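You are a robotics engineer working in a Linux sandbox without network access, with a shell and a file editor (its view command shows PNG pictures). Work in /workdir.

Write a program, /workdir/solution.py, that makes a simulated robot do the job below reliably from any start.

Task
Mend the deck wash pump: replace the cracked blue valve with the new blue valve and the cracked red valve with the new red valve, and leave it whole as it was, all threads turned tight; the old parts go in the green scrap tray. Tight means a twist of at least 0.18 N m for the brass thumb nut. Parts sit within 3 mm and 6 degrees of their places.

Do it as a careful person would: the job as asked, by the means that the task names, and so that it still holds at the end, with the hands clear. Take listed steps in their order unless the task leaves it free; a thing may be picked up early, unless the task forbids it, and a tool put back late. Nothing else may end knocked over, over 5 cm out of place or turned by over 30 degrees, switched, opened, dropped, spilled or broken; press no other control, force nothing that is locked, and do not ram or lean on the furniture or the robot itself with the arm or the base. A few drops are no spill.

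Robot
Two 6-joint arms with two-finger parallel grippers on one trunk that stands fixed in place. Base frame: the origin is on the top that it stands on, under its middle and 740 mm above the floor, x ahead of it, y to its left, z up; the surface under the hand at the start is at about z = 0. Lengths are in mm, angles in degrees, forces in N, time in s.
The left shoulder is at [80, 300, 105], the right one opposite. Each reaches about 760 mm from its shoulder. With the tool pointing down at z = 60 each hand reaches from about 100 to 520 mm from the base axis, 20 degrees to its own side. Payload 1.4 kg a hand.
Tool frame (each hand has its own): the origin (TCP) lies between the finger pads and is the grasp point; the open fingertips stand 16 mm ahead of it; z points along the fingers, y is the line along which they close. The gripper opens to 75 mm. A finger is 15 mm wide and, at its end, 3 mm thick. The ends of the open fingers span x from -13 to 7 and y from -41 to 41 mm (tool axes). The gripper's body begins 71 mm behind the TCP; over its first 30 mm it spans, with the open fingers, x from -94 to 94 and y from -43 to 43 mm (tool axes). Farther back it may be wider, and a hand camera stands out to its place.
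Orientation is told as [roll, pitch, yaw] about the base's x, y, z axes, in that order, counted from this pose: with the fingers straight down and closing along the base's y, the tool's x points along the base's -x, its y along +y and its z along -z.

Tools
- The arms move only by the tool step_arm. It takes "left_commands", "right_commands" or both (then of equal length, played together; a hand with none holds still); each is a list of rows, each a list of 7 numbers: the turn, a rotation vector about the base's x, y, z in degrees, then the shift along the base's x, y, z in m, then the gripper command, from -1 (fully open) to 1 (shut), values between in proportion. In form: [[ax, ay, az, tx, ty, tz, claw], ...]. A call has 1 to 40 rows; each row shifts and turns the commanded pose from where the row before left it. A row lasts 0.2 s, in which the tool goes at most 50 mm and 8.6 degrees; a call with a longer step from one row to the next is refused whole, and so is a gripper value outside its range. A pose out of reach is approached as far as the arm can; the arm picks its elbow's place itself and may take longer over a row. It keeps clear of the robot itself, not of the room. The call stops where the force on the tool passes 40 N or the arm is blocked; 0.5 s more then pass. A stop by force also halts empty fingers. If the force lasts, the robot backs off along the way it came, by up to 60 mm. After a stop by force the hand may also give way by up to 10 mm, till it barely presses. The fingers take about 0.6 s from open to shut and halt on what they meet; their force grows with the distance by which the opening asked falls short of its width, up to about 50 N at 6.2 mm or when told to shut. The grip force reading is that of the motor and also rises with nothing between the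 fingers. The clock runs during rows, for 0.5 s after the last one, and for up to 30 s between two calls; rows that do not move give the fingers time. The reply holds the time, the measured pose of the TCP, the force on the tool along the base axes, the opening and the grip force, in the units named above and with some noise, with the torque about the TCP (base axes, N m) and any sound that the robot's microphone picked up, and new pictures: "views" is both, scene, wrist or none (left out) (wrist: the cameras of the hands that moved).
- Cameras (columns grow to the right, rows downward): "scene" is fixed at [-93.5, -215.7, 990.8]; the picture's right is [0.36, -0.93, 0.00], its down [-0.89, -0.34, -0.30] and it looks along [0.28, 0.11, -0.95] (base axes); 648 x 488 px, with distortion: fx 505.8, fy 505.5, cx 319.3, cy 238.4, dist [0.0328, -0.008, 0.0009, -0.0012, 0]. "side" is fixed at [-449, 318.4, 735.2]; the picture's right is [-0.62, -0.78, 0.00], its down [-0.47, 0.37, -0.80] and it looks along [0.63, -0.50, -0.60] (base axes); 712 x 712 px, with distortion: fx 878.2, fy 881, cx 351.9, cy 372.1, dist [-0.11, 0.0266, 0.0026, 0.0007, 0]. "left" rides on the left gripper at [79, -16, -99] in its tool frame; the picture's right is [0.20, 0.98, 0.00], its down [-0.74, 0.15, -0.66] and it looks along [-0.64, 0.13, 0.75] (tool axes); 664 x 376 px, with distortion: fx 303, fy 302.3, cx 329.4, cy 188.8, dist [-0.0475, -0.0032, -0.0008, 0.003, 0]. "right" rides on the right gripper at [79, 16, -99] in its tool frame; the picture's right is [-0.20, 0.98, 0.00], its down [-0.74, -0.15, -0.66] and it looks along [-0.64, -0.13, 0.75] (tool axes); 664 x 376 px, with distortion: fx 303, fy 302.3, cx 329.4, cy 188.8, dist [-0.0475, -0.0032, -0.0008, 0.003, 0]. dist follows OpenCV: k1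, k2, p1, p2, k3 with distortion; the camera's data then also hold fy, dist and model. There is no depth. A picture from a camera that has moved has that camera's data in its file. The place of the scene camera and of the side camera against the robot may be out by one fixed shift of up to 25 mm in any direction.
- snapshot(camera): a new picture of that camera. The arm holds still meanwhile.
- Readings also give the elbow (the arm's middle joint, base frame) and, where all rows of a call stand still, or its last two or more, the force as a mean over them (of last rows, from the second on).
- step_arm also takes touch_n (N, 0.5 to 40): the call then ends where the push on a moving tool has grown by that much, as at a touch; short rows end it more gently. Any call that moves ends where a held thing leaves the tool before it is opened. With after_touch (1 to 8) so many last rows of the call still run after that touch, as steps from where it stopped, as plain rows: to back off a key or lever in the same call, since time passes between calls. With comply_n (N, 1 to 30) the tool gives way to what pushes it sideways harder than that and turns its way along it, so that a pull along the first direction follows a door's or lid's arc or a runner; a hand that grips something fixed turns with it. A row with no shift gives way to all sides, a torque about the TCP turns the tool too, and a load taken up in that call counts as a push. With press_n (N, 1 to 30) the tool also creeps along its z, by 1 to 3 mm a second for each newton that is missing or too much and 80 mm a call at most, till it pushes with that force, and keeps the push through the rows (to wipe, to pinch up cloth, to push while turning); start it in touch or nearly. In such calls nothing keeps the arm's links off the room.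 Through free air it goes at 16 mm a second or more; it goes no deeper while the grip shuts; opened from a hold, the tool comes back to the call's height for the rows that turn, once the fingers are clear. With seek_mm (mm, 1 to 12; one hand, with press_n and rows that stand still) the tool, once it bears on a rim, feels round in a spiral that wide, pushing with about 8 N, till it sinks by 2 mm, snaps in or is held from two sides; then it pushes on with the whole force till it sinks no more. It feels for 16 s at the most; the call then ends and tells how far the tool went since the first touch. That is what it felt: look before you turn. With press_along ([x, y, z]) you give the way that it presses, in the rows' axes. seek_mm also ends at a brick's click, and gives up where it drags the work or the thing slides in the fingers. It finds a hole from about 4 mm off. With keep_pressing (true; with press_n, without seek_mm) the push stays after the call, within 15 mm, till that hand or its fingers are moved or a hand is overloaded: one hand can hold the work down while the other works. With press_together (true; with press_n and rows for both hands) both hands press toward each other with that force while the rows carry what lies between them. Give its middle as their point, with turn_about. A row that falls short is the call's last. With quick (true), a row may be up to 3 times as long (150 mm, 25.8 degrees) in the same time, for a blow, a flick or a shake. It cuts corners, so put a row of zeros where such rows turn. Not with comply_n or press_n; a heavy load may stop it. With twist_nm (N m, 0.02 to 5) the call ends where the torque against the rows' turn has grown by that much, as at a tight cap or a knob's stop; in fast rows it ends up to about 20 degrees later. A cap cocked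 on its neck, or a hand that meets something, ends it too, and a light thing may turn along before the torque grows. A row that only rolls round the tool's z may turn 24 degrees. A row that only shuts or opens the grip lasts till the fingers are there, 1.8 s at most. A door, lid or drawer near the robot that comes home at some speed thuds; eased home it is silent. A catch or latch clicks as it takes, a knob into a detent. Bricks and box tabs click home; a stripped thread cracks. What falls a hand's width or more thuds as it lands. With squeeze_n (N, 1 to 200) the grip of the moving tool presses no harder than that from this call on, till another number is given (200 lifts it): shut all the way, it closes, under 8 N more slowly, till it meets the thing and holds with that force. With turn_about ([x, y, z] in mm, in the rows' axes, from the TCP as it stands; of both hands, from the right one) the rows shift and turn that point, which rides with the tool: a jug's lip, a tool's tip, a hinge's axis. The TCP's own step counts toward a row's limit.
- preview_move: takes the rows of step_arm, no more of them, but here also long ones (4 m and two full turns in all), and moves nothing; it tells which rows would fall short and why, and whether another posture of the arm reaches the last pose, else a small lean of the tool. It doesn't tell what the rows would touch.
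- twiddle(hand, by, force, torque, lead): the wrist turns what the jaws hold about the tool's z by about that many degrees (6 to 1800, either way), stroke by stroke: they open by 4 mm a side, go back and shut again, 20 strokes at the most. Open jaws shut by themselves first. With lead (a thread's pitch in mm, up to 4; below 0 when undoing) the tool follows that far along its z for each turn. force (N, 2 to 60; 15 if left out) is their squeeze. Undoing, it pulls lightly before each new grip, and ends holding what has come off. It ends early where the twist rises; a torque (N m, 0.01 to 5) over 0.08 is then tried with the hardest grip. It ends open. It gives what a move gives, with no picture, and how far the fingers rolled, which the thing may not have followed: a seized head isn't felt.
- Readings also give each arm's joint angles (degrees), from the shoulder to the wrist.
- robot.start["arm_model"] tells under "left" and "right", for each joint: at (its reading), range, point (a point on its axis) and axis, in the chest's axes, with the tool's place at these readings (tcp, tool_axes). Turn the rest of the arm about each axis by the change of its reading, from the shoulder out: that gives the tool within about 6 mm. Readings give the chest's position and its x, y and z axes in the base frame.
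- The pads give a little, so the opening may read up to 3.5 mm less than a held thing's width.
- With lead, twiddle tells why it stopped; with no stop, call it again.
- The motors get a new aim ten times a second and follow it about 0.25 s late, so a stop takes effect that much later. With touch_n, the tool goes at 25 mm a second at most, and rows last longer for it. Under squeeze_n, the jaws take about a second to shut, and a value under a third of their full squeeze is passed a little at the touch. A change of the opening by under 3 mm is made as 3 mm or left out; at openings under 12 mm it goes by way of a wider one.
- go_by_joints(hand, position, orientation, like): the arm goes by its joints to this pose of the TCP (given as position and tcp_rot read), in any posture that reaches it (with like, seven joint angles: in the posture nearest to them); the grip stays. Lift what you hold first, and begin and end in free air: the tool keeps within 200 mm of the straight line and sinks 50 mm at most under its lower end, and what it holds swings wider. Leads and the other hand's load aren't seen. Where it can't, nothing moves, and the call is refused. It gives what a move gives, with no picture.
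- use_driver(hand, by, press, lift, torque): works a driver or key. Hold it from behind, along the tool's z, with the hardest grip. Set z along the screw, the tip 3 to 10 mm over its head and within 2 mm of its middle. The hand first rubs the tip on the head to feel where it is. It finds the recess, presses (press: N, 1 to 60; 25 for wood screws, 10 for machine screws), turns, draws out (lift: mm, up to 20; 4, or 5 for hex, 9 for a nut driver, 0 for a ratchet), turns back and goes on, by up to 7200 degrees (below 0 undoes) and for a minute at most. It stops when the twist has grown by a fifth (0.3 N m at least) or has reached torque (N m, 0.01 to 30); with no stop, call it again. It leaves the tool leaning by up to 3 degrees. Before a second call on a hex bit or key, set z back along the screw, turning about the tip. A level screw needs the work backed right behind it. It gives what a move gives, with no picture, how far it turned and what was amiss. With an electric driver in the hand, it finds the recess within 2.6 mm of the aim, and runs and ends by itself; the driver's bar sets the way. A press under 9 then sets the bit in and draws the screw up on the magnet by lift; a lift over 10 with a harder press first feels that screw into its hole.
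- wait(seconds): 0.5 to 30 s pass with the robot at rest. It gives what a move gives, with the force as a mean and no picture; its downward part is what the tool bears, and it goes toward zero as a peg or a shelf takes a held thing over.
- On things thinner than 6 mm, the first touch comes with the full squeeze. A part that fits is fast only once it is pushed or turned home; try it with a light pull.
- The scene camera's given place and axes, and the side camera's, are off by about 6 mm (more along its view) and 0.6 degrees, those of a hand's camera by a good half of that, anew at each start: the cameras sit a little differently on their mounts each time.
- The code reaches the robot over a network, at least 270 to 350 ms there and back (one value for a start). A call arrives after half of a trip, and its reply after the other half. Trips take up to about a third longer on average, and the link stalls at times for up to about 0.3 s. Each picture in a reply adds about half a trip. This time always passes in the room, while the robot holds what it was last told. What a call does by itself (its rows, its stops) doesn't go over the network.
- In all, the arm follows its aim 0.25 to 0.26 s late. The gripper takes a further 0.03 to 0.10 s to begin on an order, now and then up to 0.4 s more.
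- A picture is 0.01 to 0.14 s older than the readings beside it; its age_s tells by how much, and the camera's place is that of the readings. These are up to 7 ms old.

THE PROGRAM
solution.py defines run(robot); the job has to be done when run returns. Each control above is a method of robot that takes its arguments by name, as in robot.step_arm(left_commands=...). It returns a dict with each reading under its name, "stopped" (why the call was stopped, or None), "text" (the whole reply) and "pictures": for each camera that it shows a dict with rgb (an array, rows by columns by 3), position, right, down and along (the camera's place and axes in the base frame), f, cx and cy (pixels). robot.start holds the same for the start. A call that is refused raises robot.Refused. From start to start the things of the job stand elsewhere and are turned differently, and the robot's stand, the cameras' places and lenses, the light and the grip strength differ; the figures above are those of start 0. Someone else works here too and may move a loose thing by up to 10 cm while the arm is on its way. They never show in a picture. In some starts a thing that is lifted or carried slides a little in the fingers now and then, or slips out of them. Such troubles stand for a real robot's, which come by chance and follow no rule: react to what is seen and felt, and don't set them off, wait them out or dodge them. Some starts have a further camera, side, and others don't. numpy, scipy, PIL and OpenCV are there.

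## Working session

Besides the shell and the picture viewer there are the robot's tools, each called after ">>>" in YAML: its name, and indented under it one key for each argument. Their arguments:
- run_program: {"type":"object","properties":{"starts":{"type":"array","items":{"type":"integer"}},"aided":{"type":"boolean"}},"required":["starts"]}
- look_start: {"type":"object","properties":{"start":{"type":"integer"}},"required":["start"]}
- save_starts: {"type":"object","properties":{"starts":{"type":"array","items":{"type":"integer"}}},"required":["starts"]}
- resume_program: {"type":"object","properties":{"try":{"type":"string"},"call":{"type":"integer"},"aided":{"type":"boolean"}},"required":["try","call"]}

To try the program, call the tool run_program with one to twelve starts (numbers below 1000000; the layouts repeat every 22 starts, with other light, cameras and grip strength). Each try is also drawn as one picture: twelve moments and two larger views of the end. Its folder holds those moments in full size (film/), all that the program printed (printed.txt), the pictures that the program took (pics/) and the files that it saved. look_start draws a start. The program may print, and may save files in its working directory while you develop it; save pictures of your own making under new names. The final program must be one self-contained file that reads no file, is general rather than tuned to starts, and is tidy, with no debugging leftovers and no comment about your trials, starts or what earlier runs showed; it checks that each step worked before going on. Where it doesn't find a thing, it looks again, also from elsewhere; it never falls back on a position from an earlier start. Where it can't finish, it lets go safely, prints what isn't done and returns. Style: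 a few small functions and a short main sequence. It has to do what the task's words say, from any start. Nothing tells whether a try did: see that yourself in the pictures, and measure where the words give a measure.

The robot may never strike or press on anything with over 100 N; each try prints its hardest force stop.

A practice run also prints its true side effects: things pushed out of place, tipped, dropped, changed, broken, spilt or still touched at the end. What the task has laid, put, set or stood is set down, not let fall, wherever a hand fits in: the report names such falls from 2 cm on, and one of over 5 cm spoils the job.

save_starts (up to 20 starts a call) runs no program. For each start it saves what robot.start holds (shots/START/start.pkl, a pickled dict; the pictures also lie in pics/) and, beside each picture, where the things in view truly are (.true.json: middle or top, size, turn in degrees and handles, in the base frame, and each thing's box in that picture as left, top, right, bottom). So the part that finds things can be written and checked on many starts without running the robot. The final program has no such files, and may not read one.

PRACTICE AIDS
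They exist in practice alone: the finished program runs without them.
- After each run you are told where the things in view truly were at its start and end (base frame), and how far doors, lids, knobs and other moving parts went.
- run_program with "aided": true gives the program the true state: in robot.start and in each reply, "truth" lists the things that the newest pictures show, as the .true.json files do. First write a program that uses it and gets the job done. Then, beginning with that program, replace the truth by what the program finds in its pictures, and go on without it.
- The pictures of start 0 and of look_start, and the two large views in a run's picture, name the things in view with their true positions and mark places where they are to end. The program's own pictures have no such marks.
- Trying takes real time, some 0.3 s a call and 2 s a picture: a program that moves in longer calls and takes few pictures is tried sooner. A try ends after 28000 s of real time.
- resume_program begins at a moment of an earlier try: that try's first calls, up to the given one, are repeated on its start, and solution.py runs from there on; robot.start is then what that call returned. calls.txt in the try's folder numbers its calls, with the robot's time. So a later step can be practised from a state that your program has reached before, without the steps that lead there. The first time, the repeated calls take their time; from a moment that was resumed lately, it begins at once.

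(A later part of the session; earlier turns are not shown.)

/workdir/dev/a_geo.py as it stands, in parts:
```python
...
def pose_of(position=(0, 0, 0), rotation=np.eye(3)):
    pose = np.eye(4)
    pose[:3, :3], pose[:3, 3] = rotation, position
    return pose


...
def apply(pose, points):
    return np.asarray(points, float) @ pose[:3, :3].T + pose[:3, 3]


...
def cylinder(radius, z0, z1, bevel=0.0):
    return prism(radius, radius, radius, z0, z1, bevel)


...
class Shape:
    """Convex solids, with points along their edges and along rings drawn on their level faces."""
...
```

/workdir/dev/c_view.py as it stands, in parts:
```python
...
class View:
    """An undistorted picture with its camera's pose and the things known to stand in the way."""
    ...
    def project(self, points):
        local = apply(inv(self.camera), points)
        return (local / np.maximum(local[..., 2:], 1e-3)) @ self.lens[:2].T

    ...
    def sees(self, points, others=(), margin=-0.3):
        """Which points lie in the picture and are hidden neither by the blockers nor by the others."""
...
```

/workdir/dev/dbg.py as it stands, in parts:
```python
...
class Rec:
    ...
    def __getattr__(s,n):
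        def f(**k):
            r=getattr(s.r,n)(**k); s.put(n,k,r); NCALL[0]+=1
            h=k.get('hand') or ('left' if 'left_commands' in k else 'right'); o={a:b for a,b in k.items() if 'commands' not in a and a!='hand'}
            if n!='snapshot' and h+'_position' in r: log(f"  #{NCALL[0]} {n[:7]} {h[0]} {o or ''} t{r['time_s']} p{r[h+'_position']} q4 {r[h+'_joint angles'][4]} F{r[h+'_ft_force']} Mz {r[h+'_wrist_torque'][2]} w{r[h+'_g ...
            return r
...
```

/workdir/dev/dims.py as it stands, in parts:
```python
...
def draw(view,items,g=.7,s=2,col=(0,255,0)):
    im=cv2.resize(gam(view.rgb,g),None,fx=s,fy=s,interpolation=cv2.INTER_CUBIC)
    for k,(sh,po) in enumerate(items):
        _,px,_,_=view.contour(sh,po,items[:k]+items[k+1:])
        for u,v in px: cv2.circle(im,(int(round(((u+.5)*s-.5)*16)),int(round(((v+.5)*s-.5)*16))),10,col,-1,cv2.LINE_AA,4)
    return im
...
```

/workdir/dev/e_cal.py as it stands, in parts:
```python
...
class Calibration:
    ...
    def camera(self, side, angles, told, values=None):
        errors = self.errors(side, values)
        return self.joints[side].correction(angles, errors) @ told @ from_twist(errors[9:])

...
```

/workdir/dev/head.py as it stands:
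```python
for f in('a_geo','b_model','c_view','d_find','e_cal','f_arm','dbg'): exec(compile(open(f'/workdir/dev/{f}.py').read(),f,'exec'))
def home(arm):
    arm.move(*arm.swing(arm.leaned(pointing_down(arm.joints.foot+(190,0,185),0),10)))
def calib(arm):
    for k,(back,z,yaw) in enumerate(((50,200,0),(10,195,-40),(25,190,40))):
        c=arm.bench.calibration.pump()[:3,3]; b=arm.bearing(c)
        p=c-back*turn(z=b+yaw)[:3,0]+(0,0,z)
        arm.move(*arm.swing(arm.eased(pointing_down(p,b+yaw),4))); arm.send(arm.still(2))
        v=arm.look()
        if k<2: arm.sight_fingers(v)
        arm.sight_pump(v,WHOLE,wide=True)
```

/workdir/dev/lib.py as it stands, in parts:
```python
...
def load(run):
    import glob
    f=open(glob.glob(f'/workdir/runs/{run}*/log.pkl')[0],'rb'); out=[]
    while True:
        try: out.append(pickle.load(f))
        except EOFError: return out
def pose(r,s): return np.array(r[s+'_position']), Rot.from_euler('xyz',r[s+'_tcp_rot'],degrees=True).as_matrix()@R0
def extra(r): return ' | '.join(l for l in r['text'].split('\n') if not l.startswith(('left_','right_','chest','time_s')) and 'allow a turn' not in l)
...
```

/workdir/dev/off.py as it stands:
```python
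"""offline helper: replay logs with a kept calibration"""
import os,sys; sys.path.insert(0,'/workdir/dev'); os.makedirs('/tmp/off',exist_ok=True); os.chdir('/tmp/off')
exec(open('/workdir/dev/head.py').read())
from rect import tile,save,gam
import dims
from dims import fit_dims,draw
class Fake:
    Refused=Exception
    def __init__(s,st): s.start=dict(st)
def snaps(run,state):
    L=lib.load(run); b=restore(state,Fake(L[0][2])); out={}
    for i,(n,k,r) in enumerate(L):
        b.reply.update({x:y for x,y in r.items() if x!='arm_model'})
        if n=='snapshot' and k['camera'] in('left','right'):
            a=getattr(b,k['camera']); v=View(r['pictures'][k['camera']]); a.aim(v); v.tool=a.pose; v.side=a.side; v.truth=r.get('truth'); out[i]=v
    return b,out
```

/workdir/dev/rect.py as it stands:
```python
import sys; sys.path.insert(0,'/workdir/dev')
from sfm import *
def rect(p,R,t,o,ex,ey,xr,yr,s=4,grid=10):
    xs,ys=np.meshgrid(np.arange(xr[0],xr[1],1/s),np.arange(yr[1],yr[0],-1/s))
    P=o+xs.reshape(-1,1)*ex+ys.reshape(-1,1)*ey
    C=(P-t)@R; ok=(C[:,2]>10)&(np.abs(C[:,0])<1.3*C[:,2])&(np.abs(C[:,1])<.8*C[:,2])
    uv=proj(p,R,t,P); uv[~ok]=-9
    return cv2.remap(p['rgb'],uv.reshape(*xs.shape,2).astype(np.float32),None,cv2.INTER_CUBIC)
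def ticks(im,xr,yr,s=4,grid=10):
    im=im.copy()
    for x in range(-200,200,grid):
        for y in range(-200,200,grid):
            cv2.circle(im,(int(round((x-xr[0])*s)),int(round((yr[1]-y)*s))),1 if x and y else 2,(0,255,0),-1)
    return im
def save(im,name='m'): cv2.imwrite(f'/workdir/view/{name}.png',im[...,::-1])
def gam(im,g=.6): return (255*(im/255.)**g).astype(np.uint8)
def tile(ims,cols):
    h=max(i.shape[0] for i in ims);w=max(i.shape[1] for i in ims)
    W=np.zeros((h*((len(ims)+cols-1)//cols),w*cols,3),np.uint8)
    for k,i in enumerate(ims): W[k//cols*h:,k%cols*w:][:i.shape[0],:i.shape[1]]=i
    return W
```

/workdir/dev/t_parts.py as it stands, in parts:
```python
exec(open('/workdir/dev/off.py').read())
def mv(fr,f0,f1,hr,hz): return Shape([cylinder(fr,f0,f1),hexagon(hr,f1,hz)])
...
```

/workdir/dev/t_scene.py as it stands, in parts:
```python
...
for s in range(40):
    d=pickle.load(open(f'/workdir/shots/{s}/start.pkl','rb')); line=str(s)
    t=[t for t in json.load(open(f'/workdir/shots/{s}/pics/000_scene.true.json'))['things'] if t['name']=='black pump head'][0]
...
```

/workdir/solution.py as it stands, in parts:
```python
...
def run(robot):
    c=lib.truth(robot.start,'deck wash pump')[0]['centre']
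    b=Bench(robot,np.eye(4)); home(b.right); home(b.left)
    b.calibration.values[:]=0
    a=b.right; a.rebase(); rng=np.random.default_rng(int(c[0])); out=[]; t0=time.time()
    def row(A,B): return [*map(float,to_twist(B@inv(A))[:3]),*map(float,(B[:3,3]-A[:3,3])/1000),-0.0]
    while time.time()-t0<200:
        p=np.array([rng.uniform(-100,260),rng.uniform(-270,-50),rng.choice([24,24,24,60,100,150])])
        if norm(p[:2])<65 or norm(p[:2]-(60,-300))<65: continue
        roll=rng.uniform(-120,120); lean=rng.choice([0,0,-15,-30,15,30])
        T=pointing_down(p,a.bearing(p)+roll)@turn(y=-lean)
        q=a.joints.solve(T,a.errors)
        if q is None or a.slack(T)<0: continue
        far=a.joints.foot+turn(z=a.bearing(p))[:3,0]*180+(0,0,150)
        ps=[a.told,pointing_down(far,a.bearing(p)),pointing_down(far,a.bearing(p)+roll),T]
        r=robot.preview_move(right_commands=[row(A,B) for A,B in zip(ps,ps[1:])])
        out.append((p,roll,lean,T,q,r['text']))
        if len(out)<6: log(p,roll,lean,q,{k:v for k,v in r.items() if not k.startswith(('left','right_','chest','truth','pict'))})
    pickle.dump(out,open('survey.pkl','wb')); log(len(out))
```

View /workdir/view/m.png

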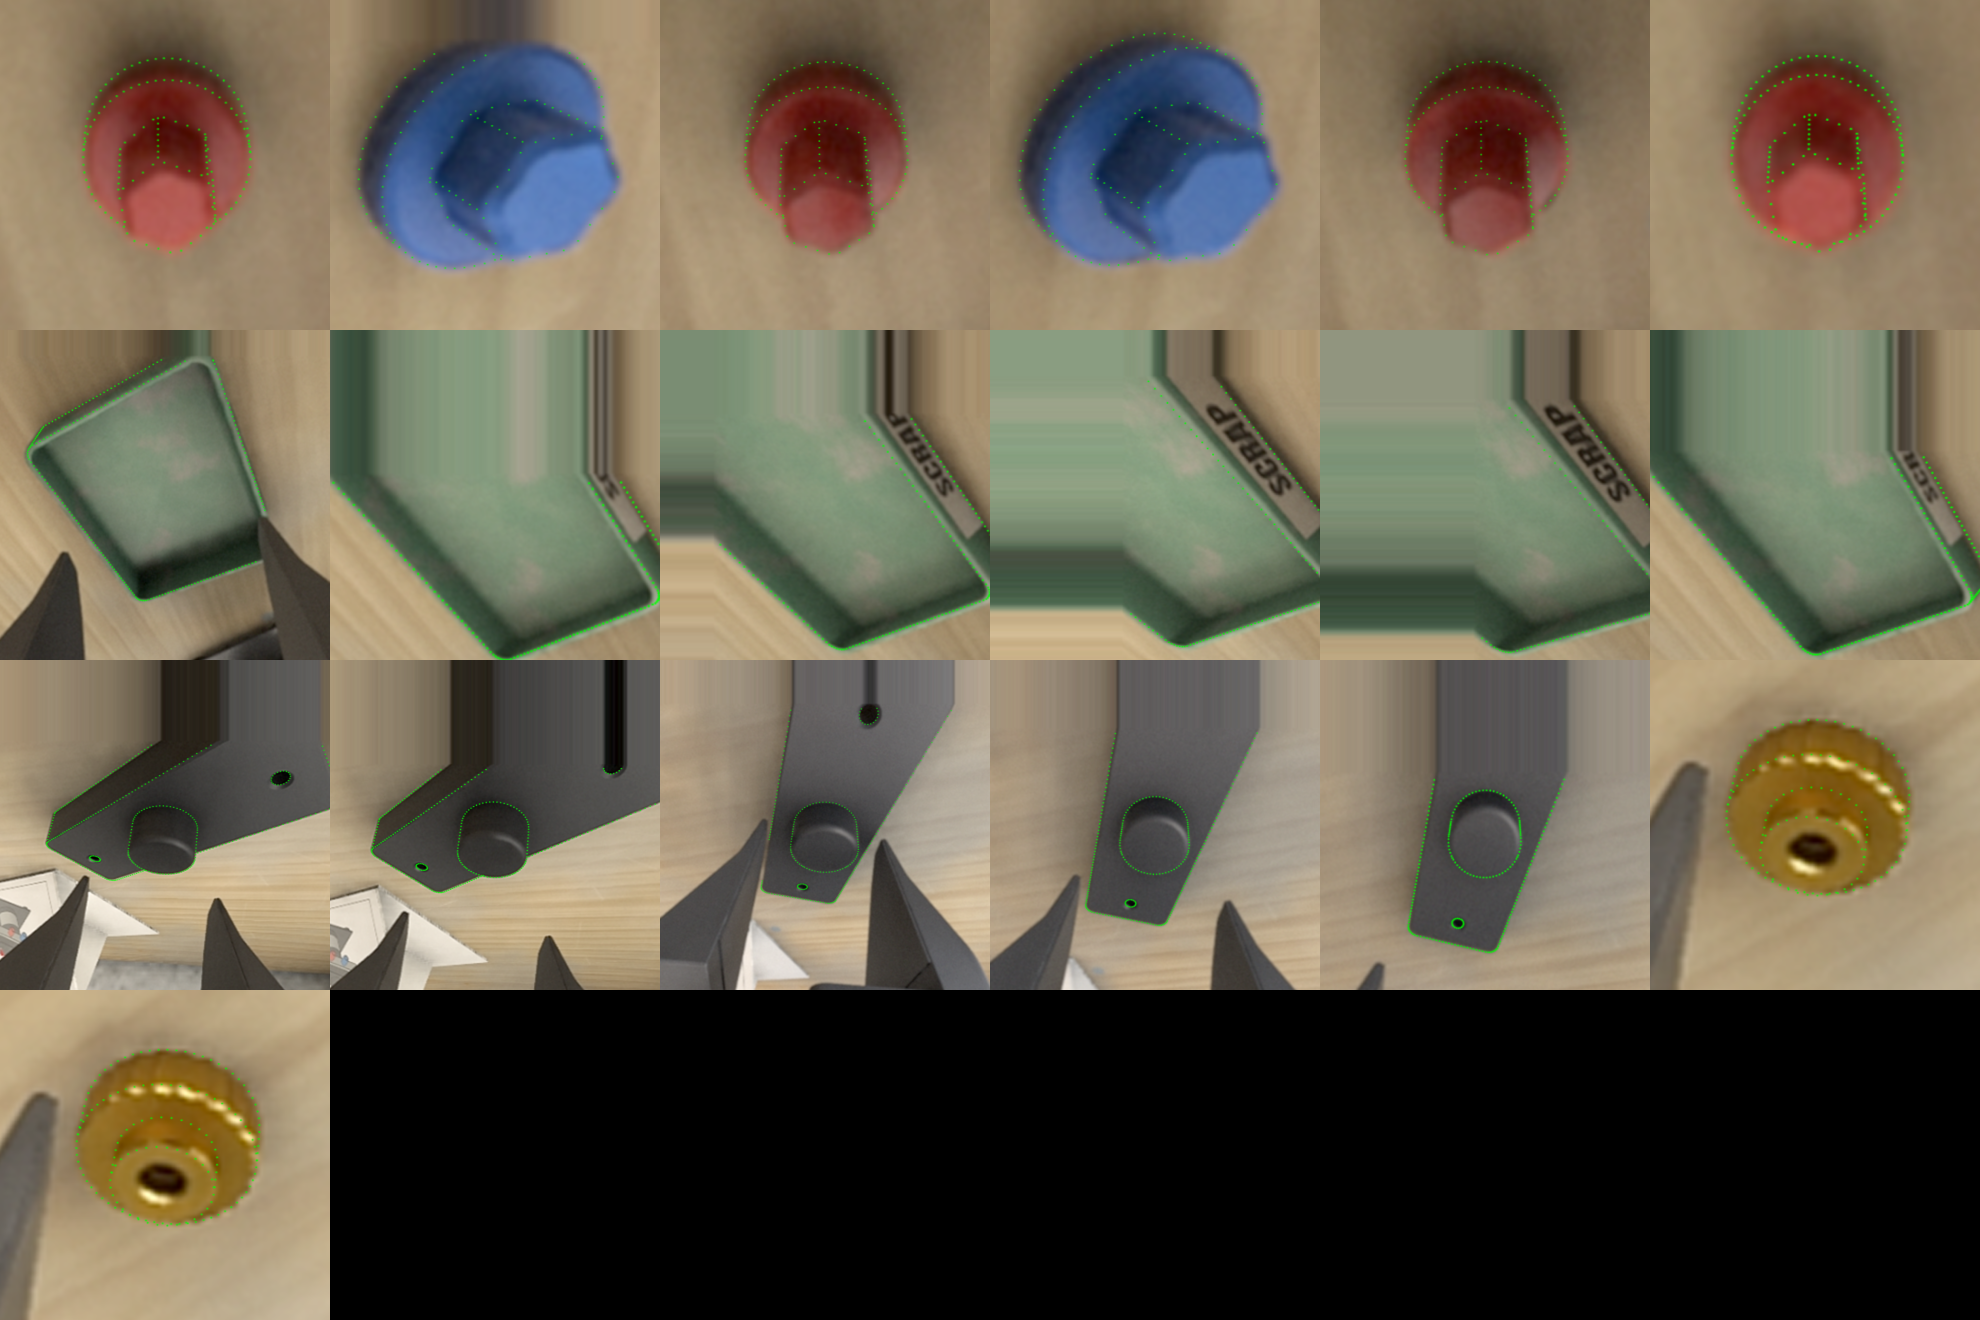

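```bash
cd /workdir; cat solution.py | head -50; head -c 1500 runs/012_start0/out.txt; cat > /tmp/a.py <<'E'
exec(open('/workdir/dev/off.py').read())
import glob
L=lib.load('012_start0')
seen=set()
for n,k,r in L:
    if n=='preview_move' and len(r['text'])//40 not in seen: seen.add(len(r['text'])//40); print(repr(r['text']),list(r))
ims=[]
for s in range(40):
    st=pickle.load(open(f'/workdir/shots/{s}/start.pkl','rb'))
    for cam,p in st['pictures'].items():
        if cam in('left','right'): continue
        v=View(p)
        for side in('left','right'):
            T=pose_of(st[side+'_position'],Rotation.from_euler('xyz',st[side+'_tcp_rot'],degrees=True).as_matrix())@TOOL_DOWN
            c=apply(T,(-20,0,-80))
            if v.sees(apply(T,[(0,0,14),(-94,0,-70),(94,0,-100),(-44,0,-170)])).all():
                d=norm(c-v.camera[:3,3]); el=np.degrees(np.arcsin((v.camera[2,3]-c[2])/d)); ims.append((el,s,cam,side,v,T,c,d))
ims.sort(key=lambda a:a[0]); out=[]
for el,s,cam,side,v,T,c,d in ims[:24:2]:
    r=int(v.lens[0,0]/d*170); u,w=v.project(c); S=480/(2*r)
    im=cv2.resize(cv2.getRectSubPix(gam(v.rgb,.6),(2*r,2*r),(float(u),float(w))),(480,480),interpolation=cv2.INTER_CUBIC)
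    for P,col in (([(0,0,0)],(255,0,0)),([(x,y,-71) for x in(-94,94) for y in(-43,43)],(0,255,0)),([(79,16 if side=='right' else -16,-99)],(255,255,0)),([(-44,0,z) for z in(-71,-166,-240)],(0,255,255))):
        for q in v.project(apply(T,P)): cv2.circle(im,tuple(((q-(u,w))*S+240).astype(int)),3,col,-1)
    cv2.putText(im,f'{s} {cam} {side} el{el:.0f}',(3,14),0,.5,(0,255,0)); out.append(im)
save(tile(out,4))
E
python3 /tmp/a.py
```

```text
exec(open('/workdir/dev/head.py').read())
import time,re
def run(robot):
    c=lib.truth(robot.start,'deck wash pump')[0]['centre']
    b=Bench(robot,np.eye(4)); home(b.right); home(b.left)
    b.calibration.values[:]=0
    a=b.right; a.rebase(); rng=np.random.default_rng(int(c[0])); out=[]; t0=time.time()
    def row(A,B): return [*map(float,to_twist(B@inv(A))[:3]),*map(float,(B[:3,3]-A[:3,3])/1000),-0.0]
    while time.time()-t0<200:
        p=np.array([rng.uniform(-100,260),rng.uniform(-270,-50),rng.choice([24,24,24,60,100,150])])
        if norm(p[:2])<65 or norm(p[:2]-(60,-300))<65: continue
        roll=rng.uniform(-120,120); lean=rng.choice([0,0,-15,-30,15,30])
        T=pointing_down(p,a.bearing(p)+roll)@turn(y=-lean)
        q=a.joints.solve(T,a.errors)
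        if q is None or a.slack(T)<0: continue
        far=a.joints.foot+turn(z=a.bearing(p))[:3,0]*180+(0,0,150)
        ps=[a.told,pointing_down(far,a.bearing(p)),pointing_down(far,a.bearing(p)+roll),T]
        r=robot.preview_move(right_commands=[row(A,B) for A,B in zip(ps,ps[1:])])
        out.append((p,roll,lean,T,q,r['text']))
        if len(out)<6: log(p,roll,lean,q,{k:v for k,v in r.items() if not k.startswith(('left','right_','chest','truth','pict'))})
    pickle.dump(out,open('survey.pkl','wb')); log(len(out))
[ 142.62 -136.47   24.  ] -87.85862018899292 0 [ 49.83 -13.77 140.19  53.59  90.    74.46] {'stopped': None, 'text': 'every row is in reach', 'every row is in reach': ''}
[ 97.42 -50.46  24.  ] -103.25223683341093 0 [ 71.46  -0.76 129.06  51.71  90.    93.22] {'stopped': None, 'text': 'every row is in reach', 'every row is in reach': ''}
[-40.95 -56.47  24.  ] -67.39625605627457 30 [122.11  -1.93 130.41  44.11 119.15  75.03] {'stopped': None, 'text': 'right hand would fall short: row 1, 2, 3 (row 1: joint 4 at its end (1 is at the shoulder); short by 200.0 mm and 73.0 degrees; no clear posture reaches the last pose from here; it does with the tool turned by [14.0, -1.0, 5.0] degrees about the base axes)', 'right hand would fall short': 'row 1, 2, 3 (row 1: joint 4 at its end (1 is at the shoulder); short by 200.0 mm and 73.0 degrees; no clear posture reaches the last pose from here; it does with the tool turned by [14.0, -1.0, 5.0] degrees about the base axes)'}
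[ 253.52 -188.56   24.  ] -38.93837706017817 30 [ 38.49 -20.09 145.73  33.04 111.62  43.36] {'stopped': None, 'text': 'every row is in reach', 'every row is in reach': ''}
[ -56.53 -211.51   24.  ] 79.90350271212333 0 [158.51 -21.54 145.31  56.23  90.   -64.21] {'stopped': None, 'text': 'right hand would fall short: row 1, 2, 3 (row 1: joint 4 at its end (1 is at the shoulder); short by 271.0 mm and 109.0 degrees; another posture of the arm reaches the last pose)', 'right hand would fall short': 'row 1, 2, 3 (row 1: jTraceback (most recent call last):
  File "/tmp/a.py", line 3, in <module>
    L=lib.load('012_start0')
  File "/workdir/dev/lib.py", line 20, in load
    f=open(glob.glob(f'/workdir/runs/{run}*/log.pkl')[0],'rb'); out=[]
           ~~~~~~~~~~~~~~~~~~~~~~~~~~~~~~~~~~~~~~~~~~^^^
IndexError: list index out of range
```

View /workdir/view/m.png

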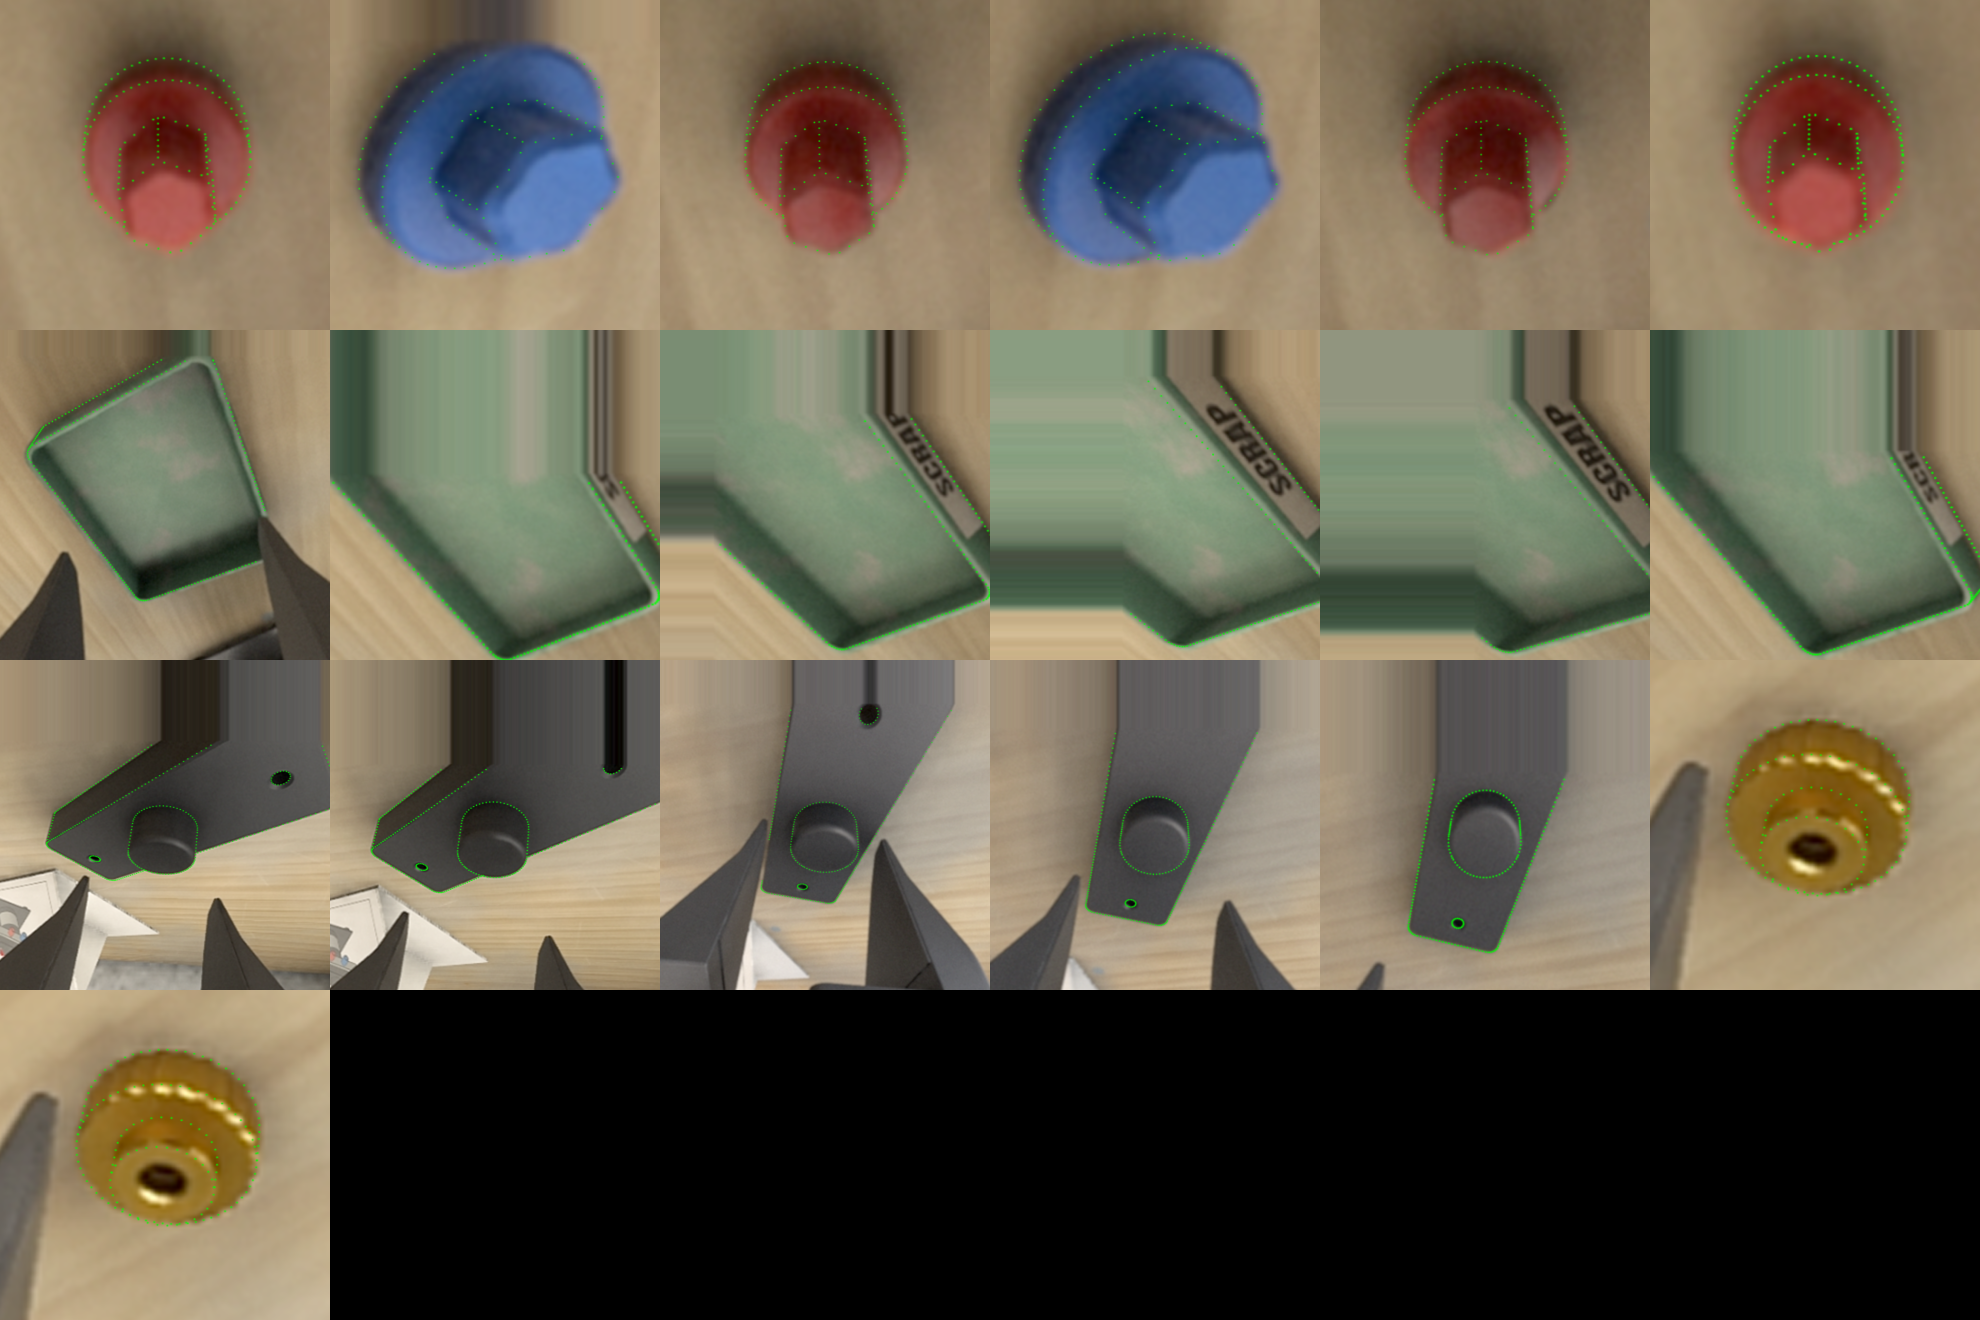

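```bash
cd /workdir; sed -i '/^L=lib.load/d;/^for n,k,r in L/d;/preview_move/d' /tmp/a.py; python3 /tmp/a.py && echo ok; cat dev/t_body.py
```

```text
ok
import pickle,glob,re,numpy as np
from scipy.optimize import least_squares,minimize
exec(open('dev/a_geo.py').read())
np.set_printoptions(precision=1,suppress=True,linewidth=200)
D=[d for f in glob.glob('runs/012*/survey.pkl') for d in pickle.load(open(f,'rb'))]
from collections import Counter
print(Counter(re.sub(r'[\d.]+ (mm|deg)','',d[5])[22:] for d in D).most_common(14))
def ok(t):
    if 'every row' in t: return 1
    rows=re.search(r'short: row ([\d, ]+)',t).group(1)
    return int('3' not in rows or 'another posture' in t)
y=np.array([ok(d[5]) for d in D]); T=np.array([d[3] for d in D]); Q=np.array([d[4] for d in D])
print(len(y),y.mean())
def seg(P,a,b):
    a=np.asarray(a,float);b=np.asarray(b,float)
    if a.ndim==2: a=a[:,None];b=b[:,None]
    d=b-a; t=np.clip(((P-a)*d).sum(-1)/(d*d).sum(-1),0,1); return norm(P-a-t[...,None]*d,axis=-1)
p0=dict(cam=22,camx=82,mot=33,wr=35,fy=30,fx=-20,fr=28,fz=-60,tip=10,base=40,bh=105,pb=46,pbh=20,pole=25,px=-170,up=30,sh=38)
names=list(p0)
def clear(v,parts=False):
    p=dict(zip(names,v))
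    S=[(p['camx'],16,-102,p['cam']),(-44,0,-95,p['mot']),(-44,0,-125,p['mot']),(-44,0,-165,p['wr']),(-44,0,-205,p['wr']),(-44,0,-240,p['wr'])]
    for s in(-1,1): S+=[(p['fx'],s*p['fy'],p['fz'],p['fr']),(-4,s*22,3,p['tip']),(-12,s*24,-25,p['tip']+8)]
    S=np.array(S); P=np.einsum('nij,kj->nki',T[:,:3,:3],S[:,:3])+T[:,None,:3,3]
    f=np.array([60,-300,0.]); u=np.c_[np.cos(np.radians(Q[:,0])),np.sin(np.radians(Q[:,0])),0*Q[:,0]]; sh=f+20*u+(0,0,105)
    el=sh+264*(u*np.sin(np.radians(Q[:,1:2]))+UP*np.cos(np.radians(Q[:,1:2])))
    d=np.stack([seg(P,f,f+(0,0,p['bh']))-p['base'],seg(P,(0,0,-1),(0,0,p['pbh']))-p['pb'],seg(P,(0,0,60),(p['px'],0,560))-p['pole'],seg(P,sh,el)-p['up'],norm(P-sh[:,None],axis=-1)-p['sh']],-1)-S[:,3,None]
    return d if parts else -np.log(np.exp(-d/2).sum((1,2)))*2
v0=np.array(list(p0.values()),float)
def loss(v):
    z=(clear(v[:-1])-v[-1])/3*(2*y-1); return -np.log(.02+.98/(1+np.exp(-np.clip(z,-30,30)))).sum()+(((v[:-1]-v0)/np.where(np.abs(v0)>90,60,14))**2).sum()/2
c=clear(v0)
for lo in range(-40,70,10): m=(c>=lo)&(c<lo+10); print(lo,m.sum(),y[m].mean().round(2))
r=minimize(loss,np.r_[v0,12],method='BFGS'); print(r.fun,dict(zip(names+['m'],r.x.round(1).tolist())))
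c=clear(r.x[:-1])-r.x[-1]; bad=(c>0)!=(y>0); print(bad.sum())
d=clear(r.x[:-1],True)
for i in np.where(bad&(np.abs(c)>8))[0][:30]: print(D[i][0],round(D[i][1]),D[i][2],Q[i],y[i],round(c[i]),np.unravel_index(d[i].argmin(),d[i].shape),D[i][5][28:110])
```

View /workdir/view/m.png

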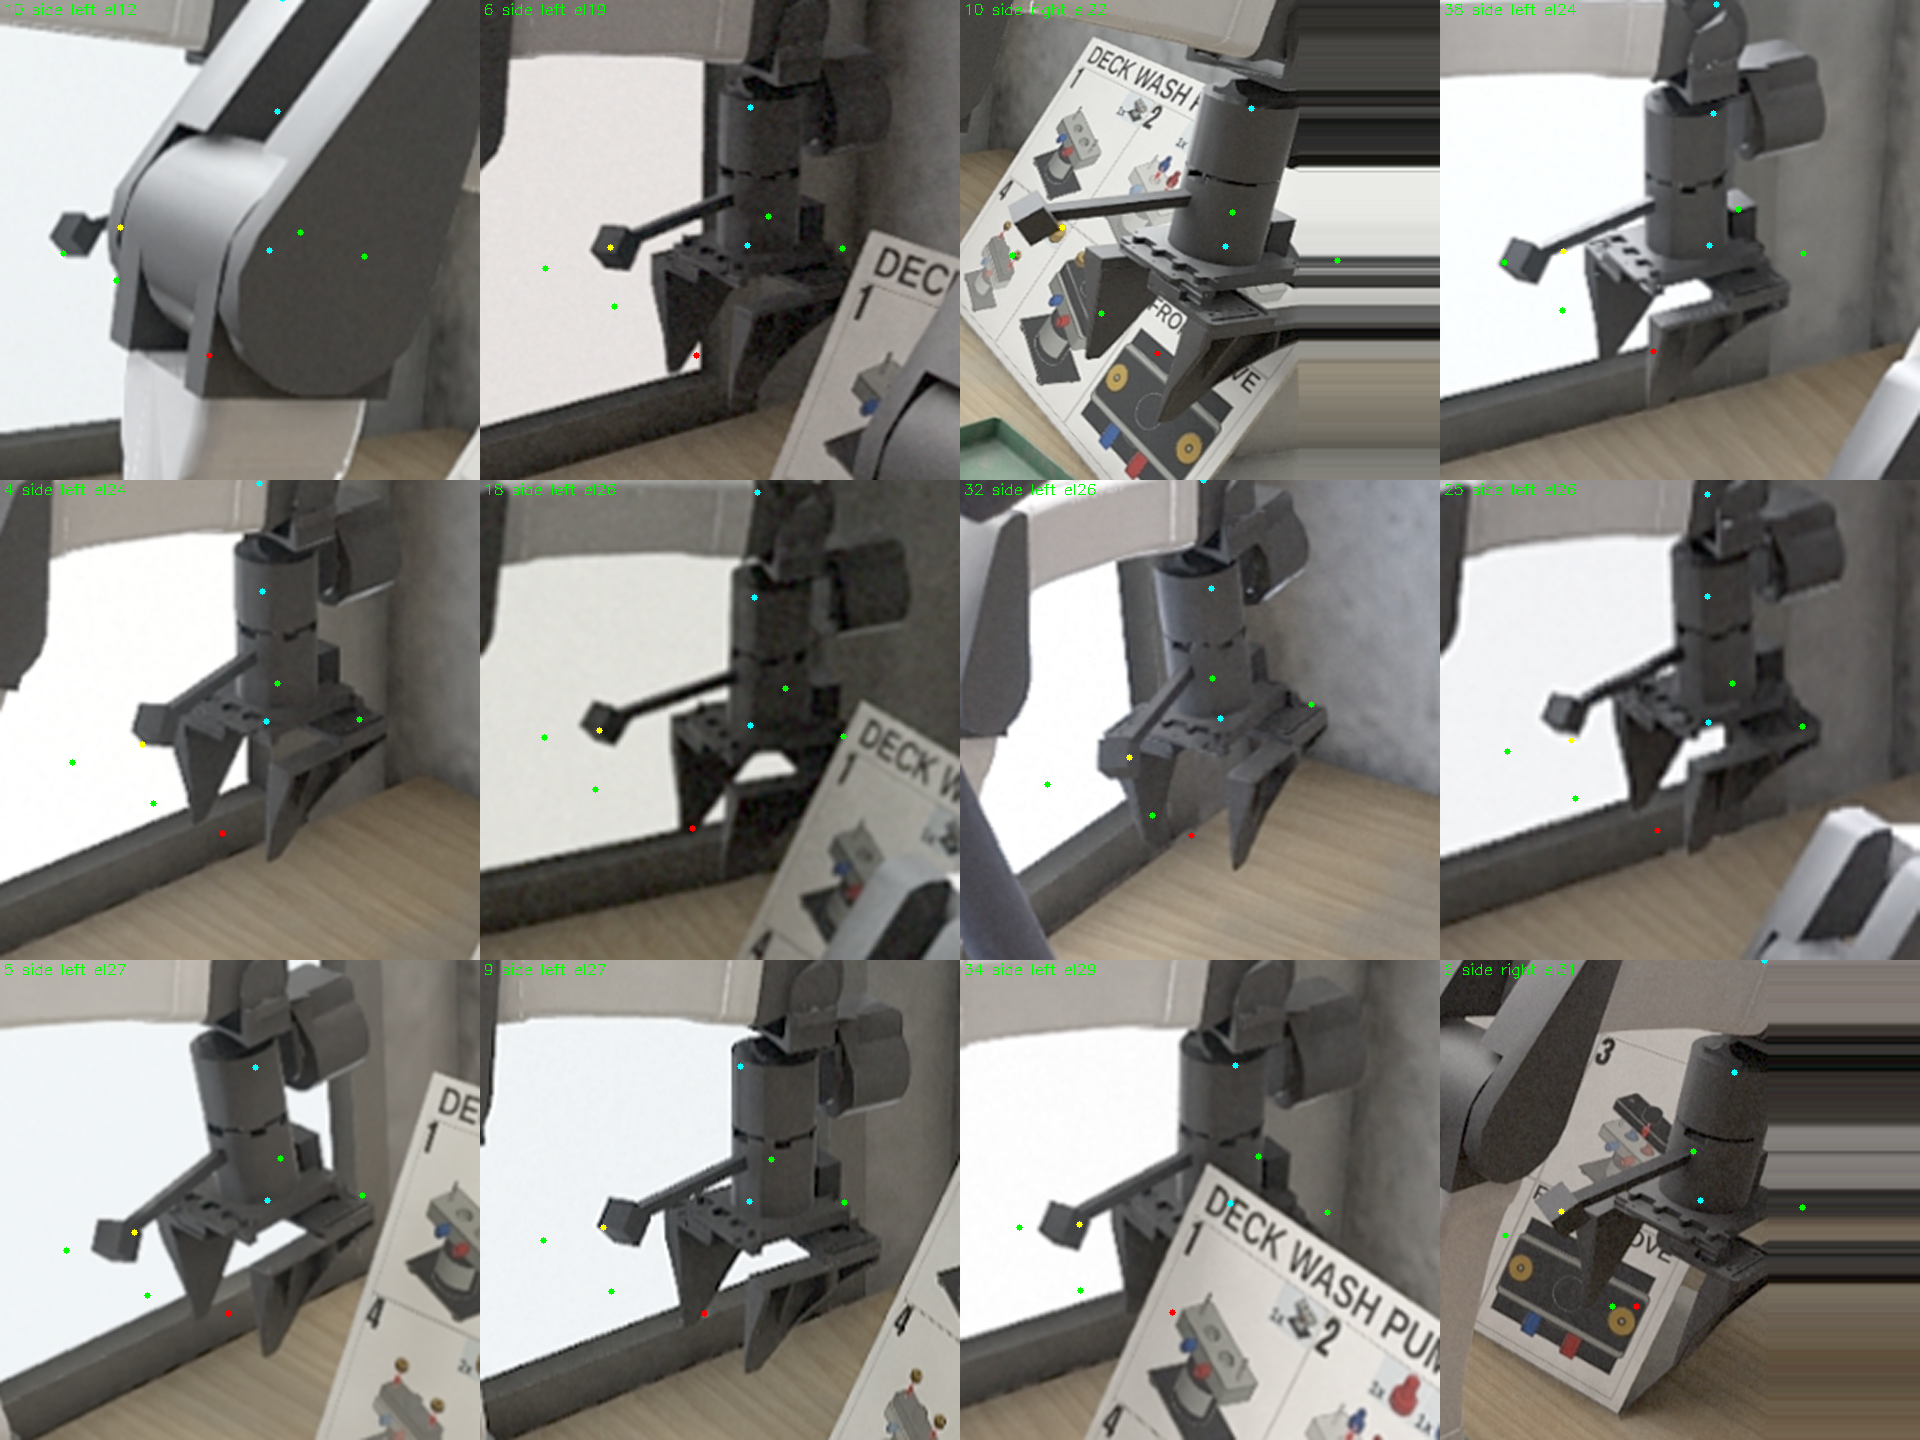

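```bash
cd /workdir; python3 dev/t_body.py | cut -c1-260 | head -32
```

```text
[('', 433), ('short: row 1, 2, 3 (row 1: joint 4 at its end (1 is at the shoulder); short by  and rees; another posture of the arm reaches the last pose)', 83), ("short: row 3 (row 3: the arm would meet the robot's body; short by  and rees; no clear posture re
855 0.672514619883041
-40 16 0.0
-30 33 0.0
-20 32 0.0
-10 40 0.02
0 58 0.22
10 67 0.33
20 76 0.55
30 88 0.81
40 81 0.93
50 76 0.87
60 67 1.0
136.81599868046 {'cam': 2.2, 'camx': 79.0, 'mot': 33.0, 'wr': 39.2, 'fy': 13.7, 'fx': -36.2, 'fr': 53.8, 'fz': -71.4, 'tip': -0.2, 'base': 69.8, 'bh': 48.2, 'pb': 39.0, 'pbh': 24.3, 'pole': 7.9, 'px': -129.3, 'up': 32.5, 'sh': 29.8, 'm': 27.6}
47
[-72.  -57.5  24. ] 62 15 [118.5   3.2 123.7  46.   76.8 -61.4] 1 -18 (np.int64(5), np.int64(2))  row 1, 2, 3 (row 1: joint 4 at its end (1 is at the shoulder); short by 223.0 mm 
[ 113.1 -221.4   24. ] -49 -15 [ 32.7 -13.6 144.9  62.3  83.5  25.1] 1 -18 (np.int64(6), np.int64(0)) 
[ -19.4 -177.9   24. ] -77 30 [141.  -25.6 147.6  60.5 119.9  95.2] 1 -9 (np.int64(6), np.int64(0))  row 1, 2 (row 1: joint 4 at its end (1 is at the shoulder); short by 235.0 mm and
[ 149.7 -187.9   24. ] -64 30 [ 69.4 -31.8 150.6  56.6 119.7  80.8] 1 -10 (np.int64(6), np.int64(0)) 
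[ -50.6 -208.2   24. ] 115 0 [158.  -29.8 149.6  60.2  90.  -97.4] 1 -23 (np.int64(9), np.int64(0))  row 1, 2, 3 (row 1: joint 4 at its end (1 is at the shoulder); short by 270.0 mm 
[ 114.1 -175.6   60. ] 46 0 [ 77.2 -21.8 136.9  64.8  90.  -34.9] 0 19 (np.int64(0), np.int64(3))  row 3 (row 3: the arm would meet the robot's body; short by 14.0 mm and 0.0 degre
[ 126.5 -157.9   24. ] 83 0 [ 79.9 -19.3 144.   55.4  90.  -67.5] 0 9 (np.int64(9), np.int64(0))  row 3 (row 3: the arm would meet the robot's body; short by 6.0 mm and 0.0 degree
[  22.9 -149.8   24. ] -61 0 [ 91.6 -16.2 141.9  54.3  90.   48.3] 0 19 (np.int64(6), np.int64(0))  row 3 (row 3: the arm would meet the robot's body; short by 13.0 mm and 0.0 degre
[  58.  -164.6   24. ] -67 -30 [ 59.6   5.9 135.7  63.6  73.2  31.6] 0 14 (np.int64(6), np.int64(0))  row 3 (row 3: the arm would meet the robot's body; short by 52.0 mm and 12.0 degr
[ 111.  -235.3  100. ] -16 30 [ 69.1 -64.  141.4  76.8 105.8  29.4] 1 -20 (np.int64(6), np.int64(3)) 
[ 122.2 -184.3   60. ] 32 -15 [ 74.4  -6.6 130.3  70.4  95.  -19. ] 0 8 (np.int64(0), np.int64(3))  row 3 (row 3: the arm would meet the robot's body; short by 11.0 mm and 2.0 degre
[ 185.9 -253.2   60. ] 108 15 [  20.2  -29.5  139.9   74.4   75.8 -108.8] 1 -12 (np.int64(9), np.int64(3)) 
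[ -23.4 -172.6   24. ] 115 0 [139.8 -27.4 148.5  58.9  90.  -98.5] 1 -15 (np.int64(9), np.int64(0))  row 1, 2 (row 1: joint 4 at its end (1 is at the shoulder); short by 233.0 mm and
[ 169.4 -212.5   24. ] -95 15 [ 38.8 -27.  147.   61.6 104.9  95.9] 1 -14 (np.int64(6), np.int64(0)) 
[ 162.1 -223.2   60. ] -93 15 [ 37.2 -32.6 141.2  72.3 105.   93.6] 1 -14 (np.int64(6), np.int64(3)) 
[ 215.2 -223.8   24. ] -18 30 [ 32.1 -40.3 155.7  36.7 101.5  20.6] 1 -14 (np.int64(0), np.int64(0)) 
[ 115.1 -156.5   24. ] 64 0 [ 81.9 -17.  142.4  54.5  90.  -51.5] 0 17 (np.int64(9), np.int64(0))  row 3 (row 3: the arm would meet the robot's body; short by 14.0 mm and 0.0 degre
```

```bash
cd /workdir; cat > /tmp/a.py <<'E'
exec(open('/workdir/dev/off.py').read())
st=pickle.load(open(f'/workdir/shots/0/start.pkl','rb')); print(st['arm_model']['right'])
out=[]
def rod(a,b,r):
    a=np.array(a,float);b=np.array(b,float); R=Rotation.align_vectors([b-a],[UP])[0].as_matrix()
    return apply(pose_of(a,R),cylinder(r,0,norm(b-a)))
for s in (0,6,10,4,25,38,32,18,5):
    st=pickle.load(open(f'/workdir/shots/{s}/start.pkl','rb'))
    v=View(st['pictures']['side'])
    sol=[cylinder(46,0,30),rod((0,0,30),(0,0,150),22),rod((0,0,150),(-170,0,700),20)]
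    for side,y in(('left',300),('right',-300)):
        sol+=[cylinder(40,0,105)+(60,y,0),rod((80,y-38,105),(80,y+38,105),36),rod((80,y,105),st[side+'_elbow'],30)]
    im=draw(v,[(Shape(sol),np.eye(4))],g=.55,s=2); u,w=v.project(np.array((40,-150,130.)))*2
    out.append(cv2.resize(cv2.getRectSubPix(im,(900,900),(float(u),float(w))),(660,660),interpolation=cv2.INTER_AREA))
save(tile(out,3))
E
python3 /tmp/a.py
```

```text
{'at': [0.2, 24.84, 0.0, 72.82, 82.16, 89.71, 0.35], 'range': [[-148.0, 173.0], [-88.0, 118.0], [0.0, 0.0], [2.0, 175.0], [-88.0, 88.0], [2.0, 178.0], [-118.0, 118.0]], 'point': [[60.0, -300.0, -40.9], [80.0, -299.9, 0.0], [80.0, -299.9, 0.0], [190.9, -299.5, 239.6], [441.7, -298.7, 266.4], [481.5, -298.6, 192.5], [442.1, -298.5, 157.1]], 'axis': [[0.0, 0.0, 1.0], [-0.0034, 1.0, 0.0], [0.0, 0.0, 0.0], [-0.0034, 1.0, 0.0], [-0.0034, 1.0, 0.0], [-1.0, -0.0034, -0.0032], [0.0032, 0.0051, -1.0]], 'slides': [False, False, False, False, False, False, False], 'tcp': [398.5, -297.7, 26.0], 'tool_axes': [[-1.0, 0.0027, -0.0032], [0.0027, 1.0, 0.0051], [0.0032, 0.0051, -1.0]]}
```

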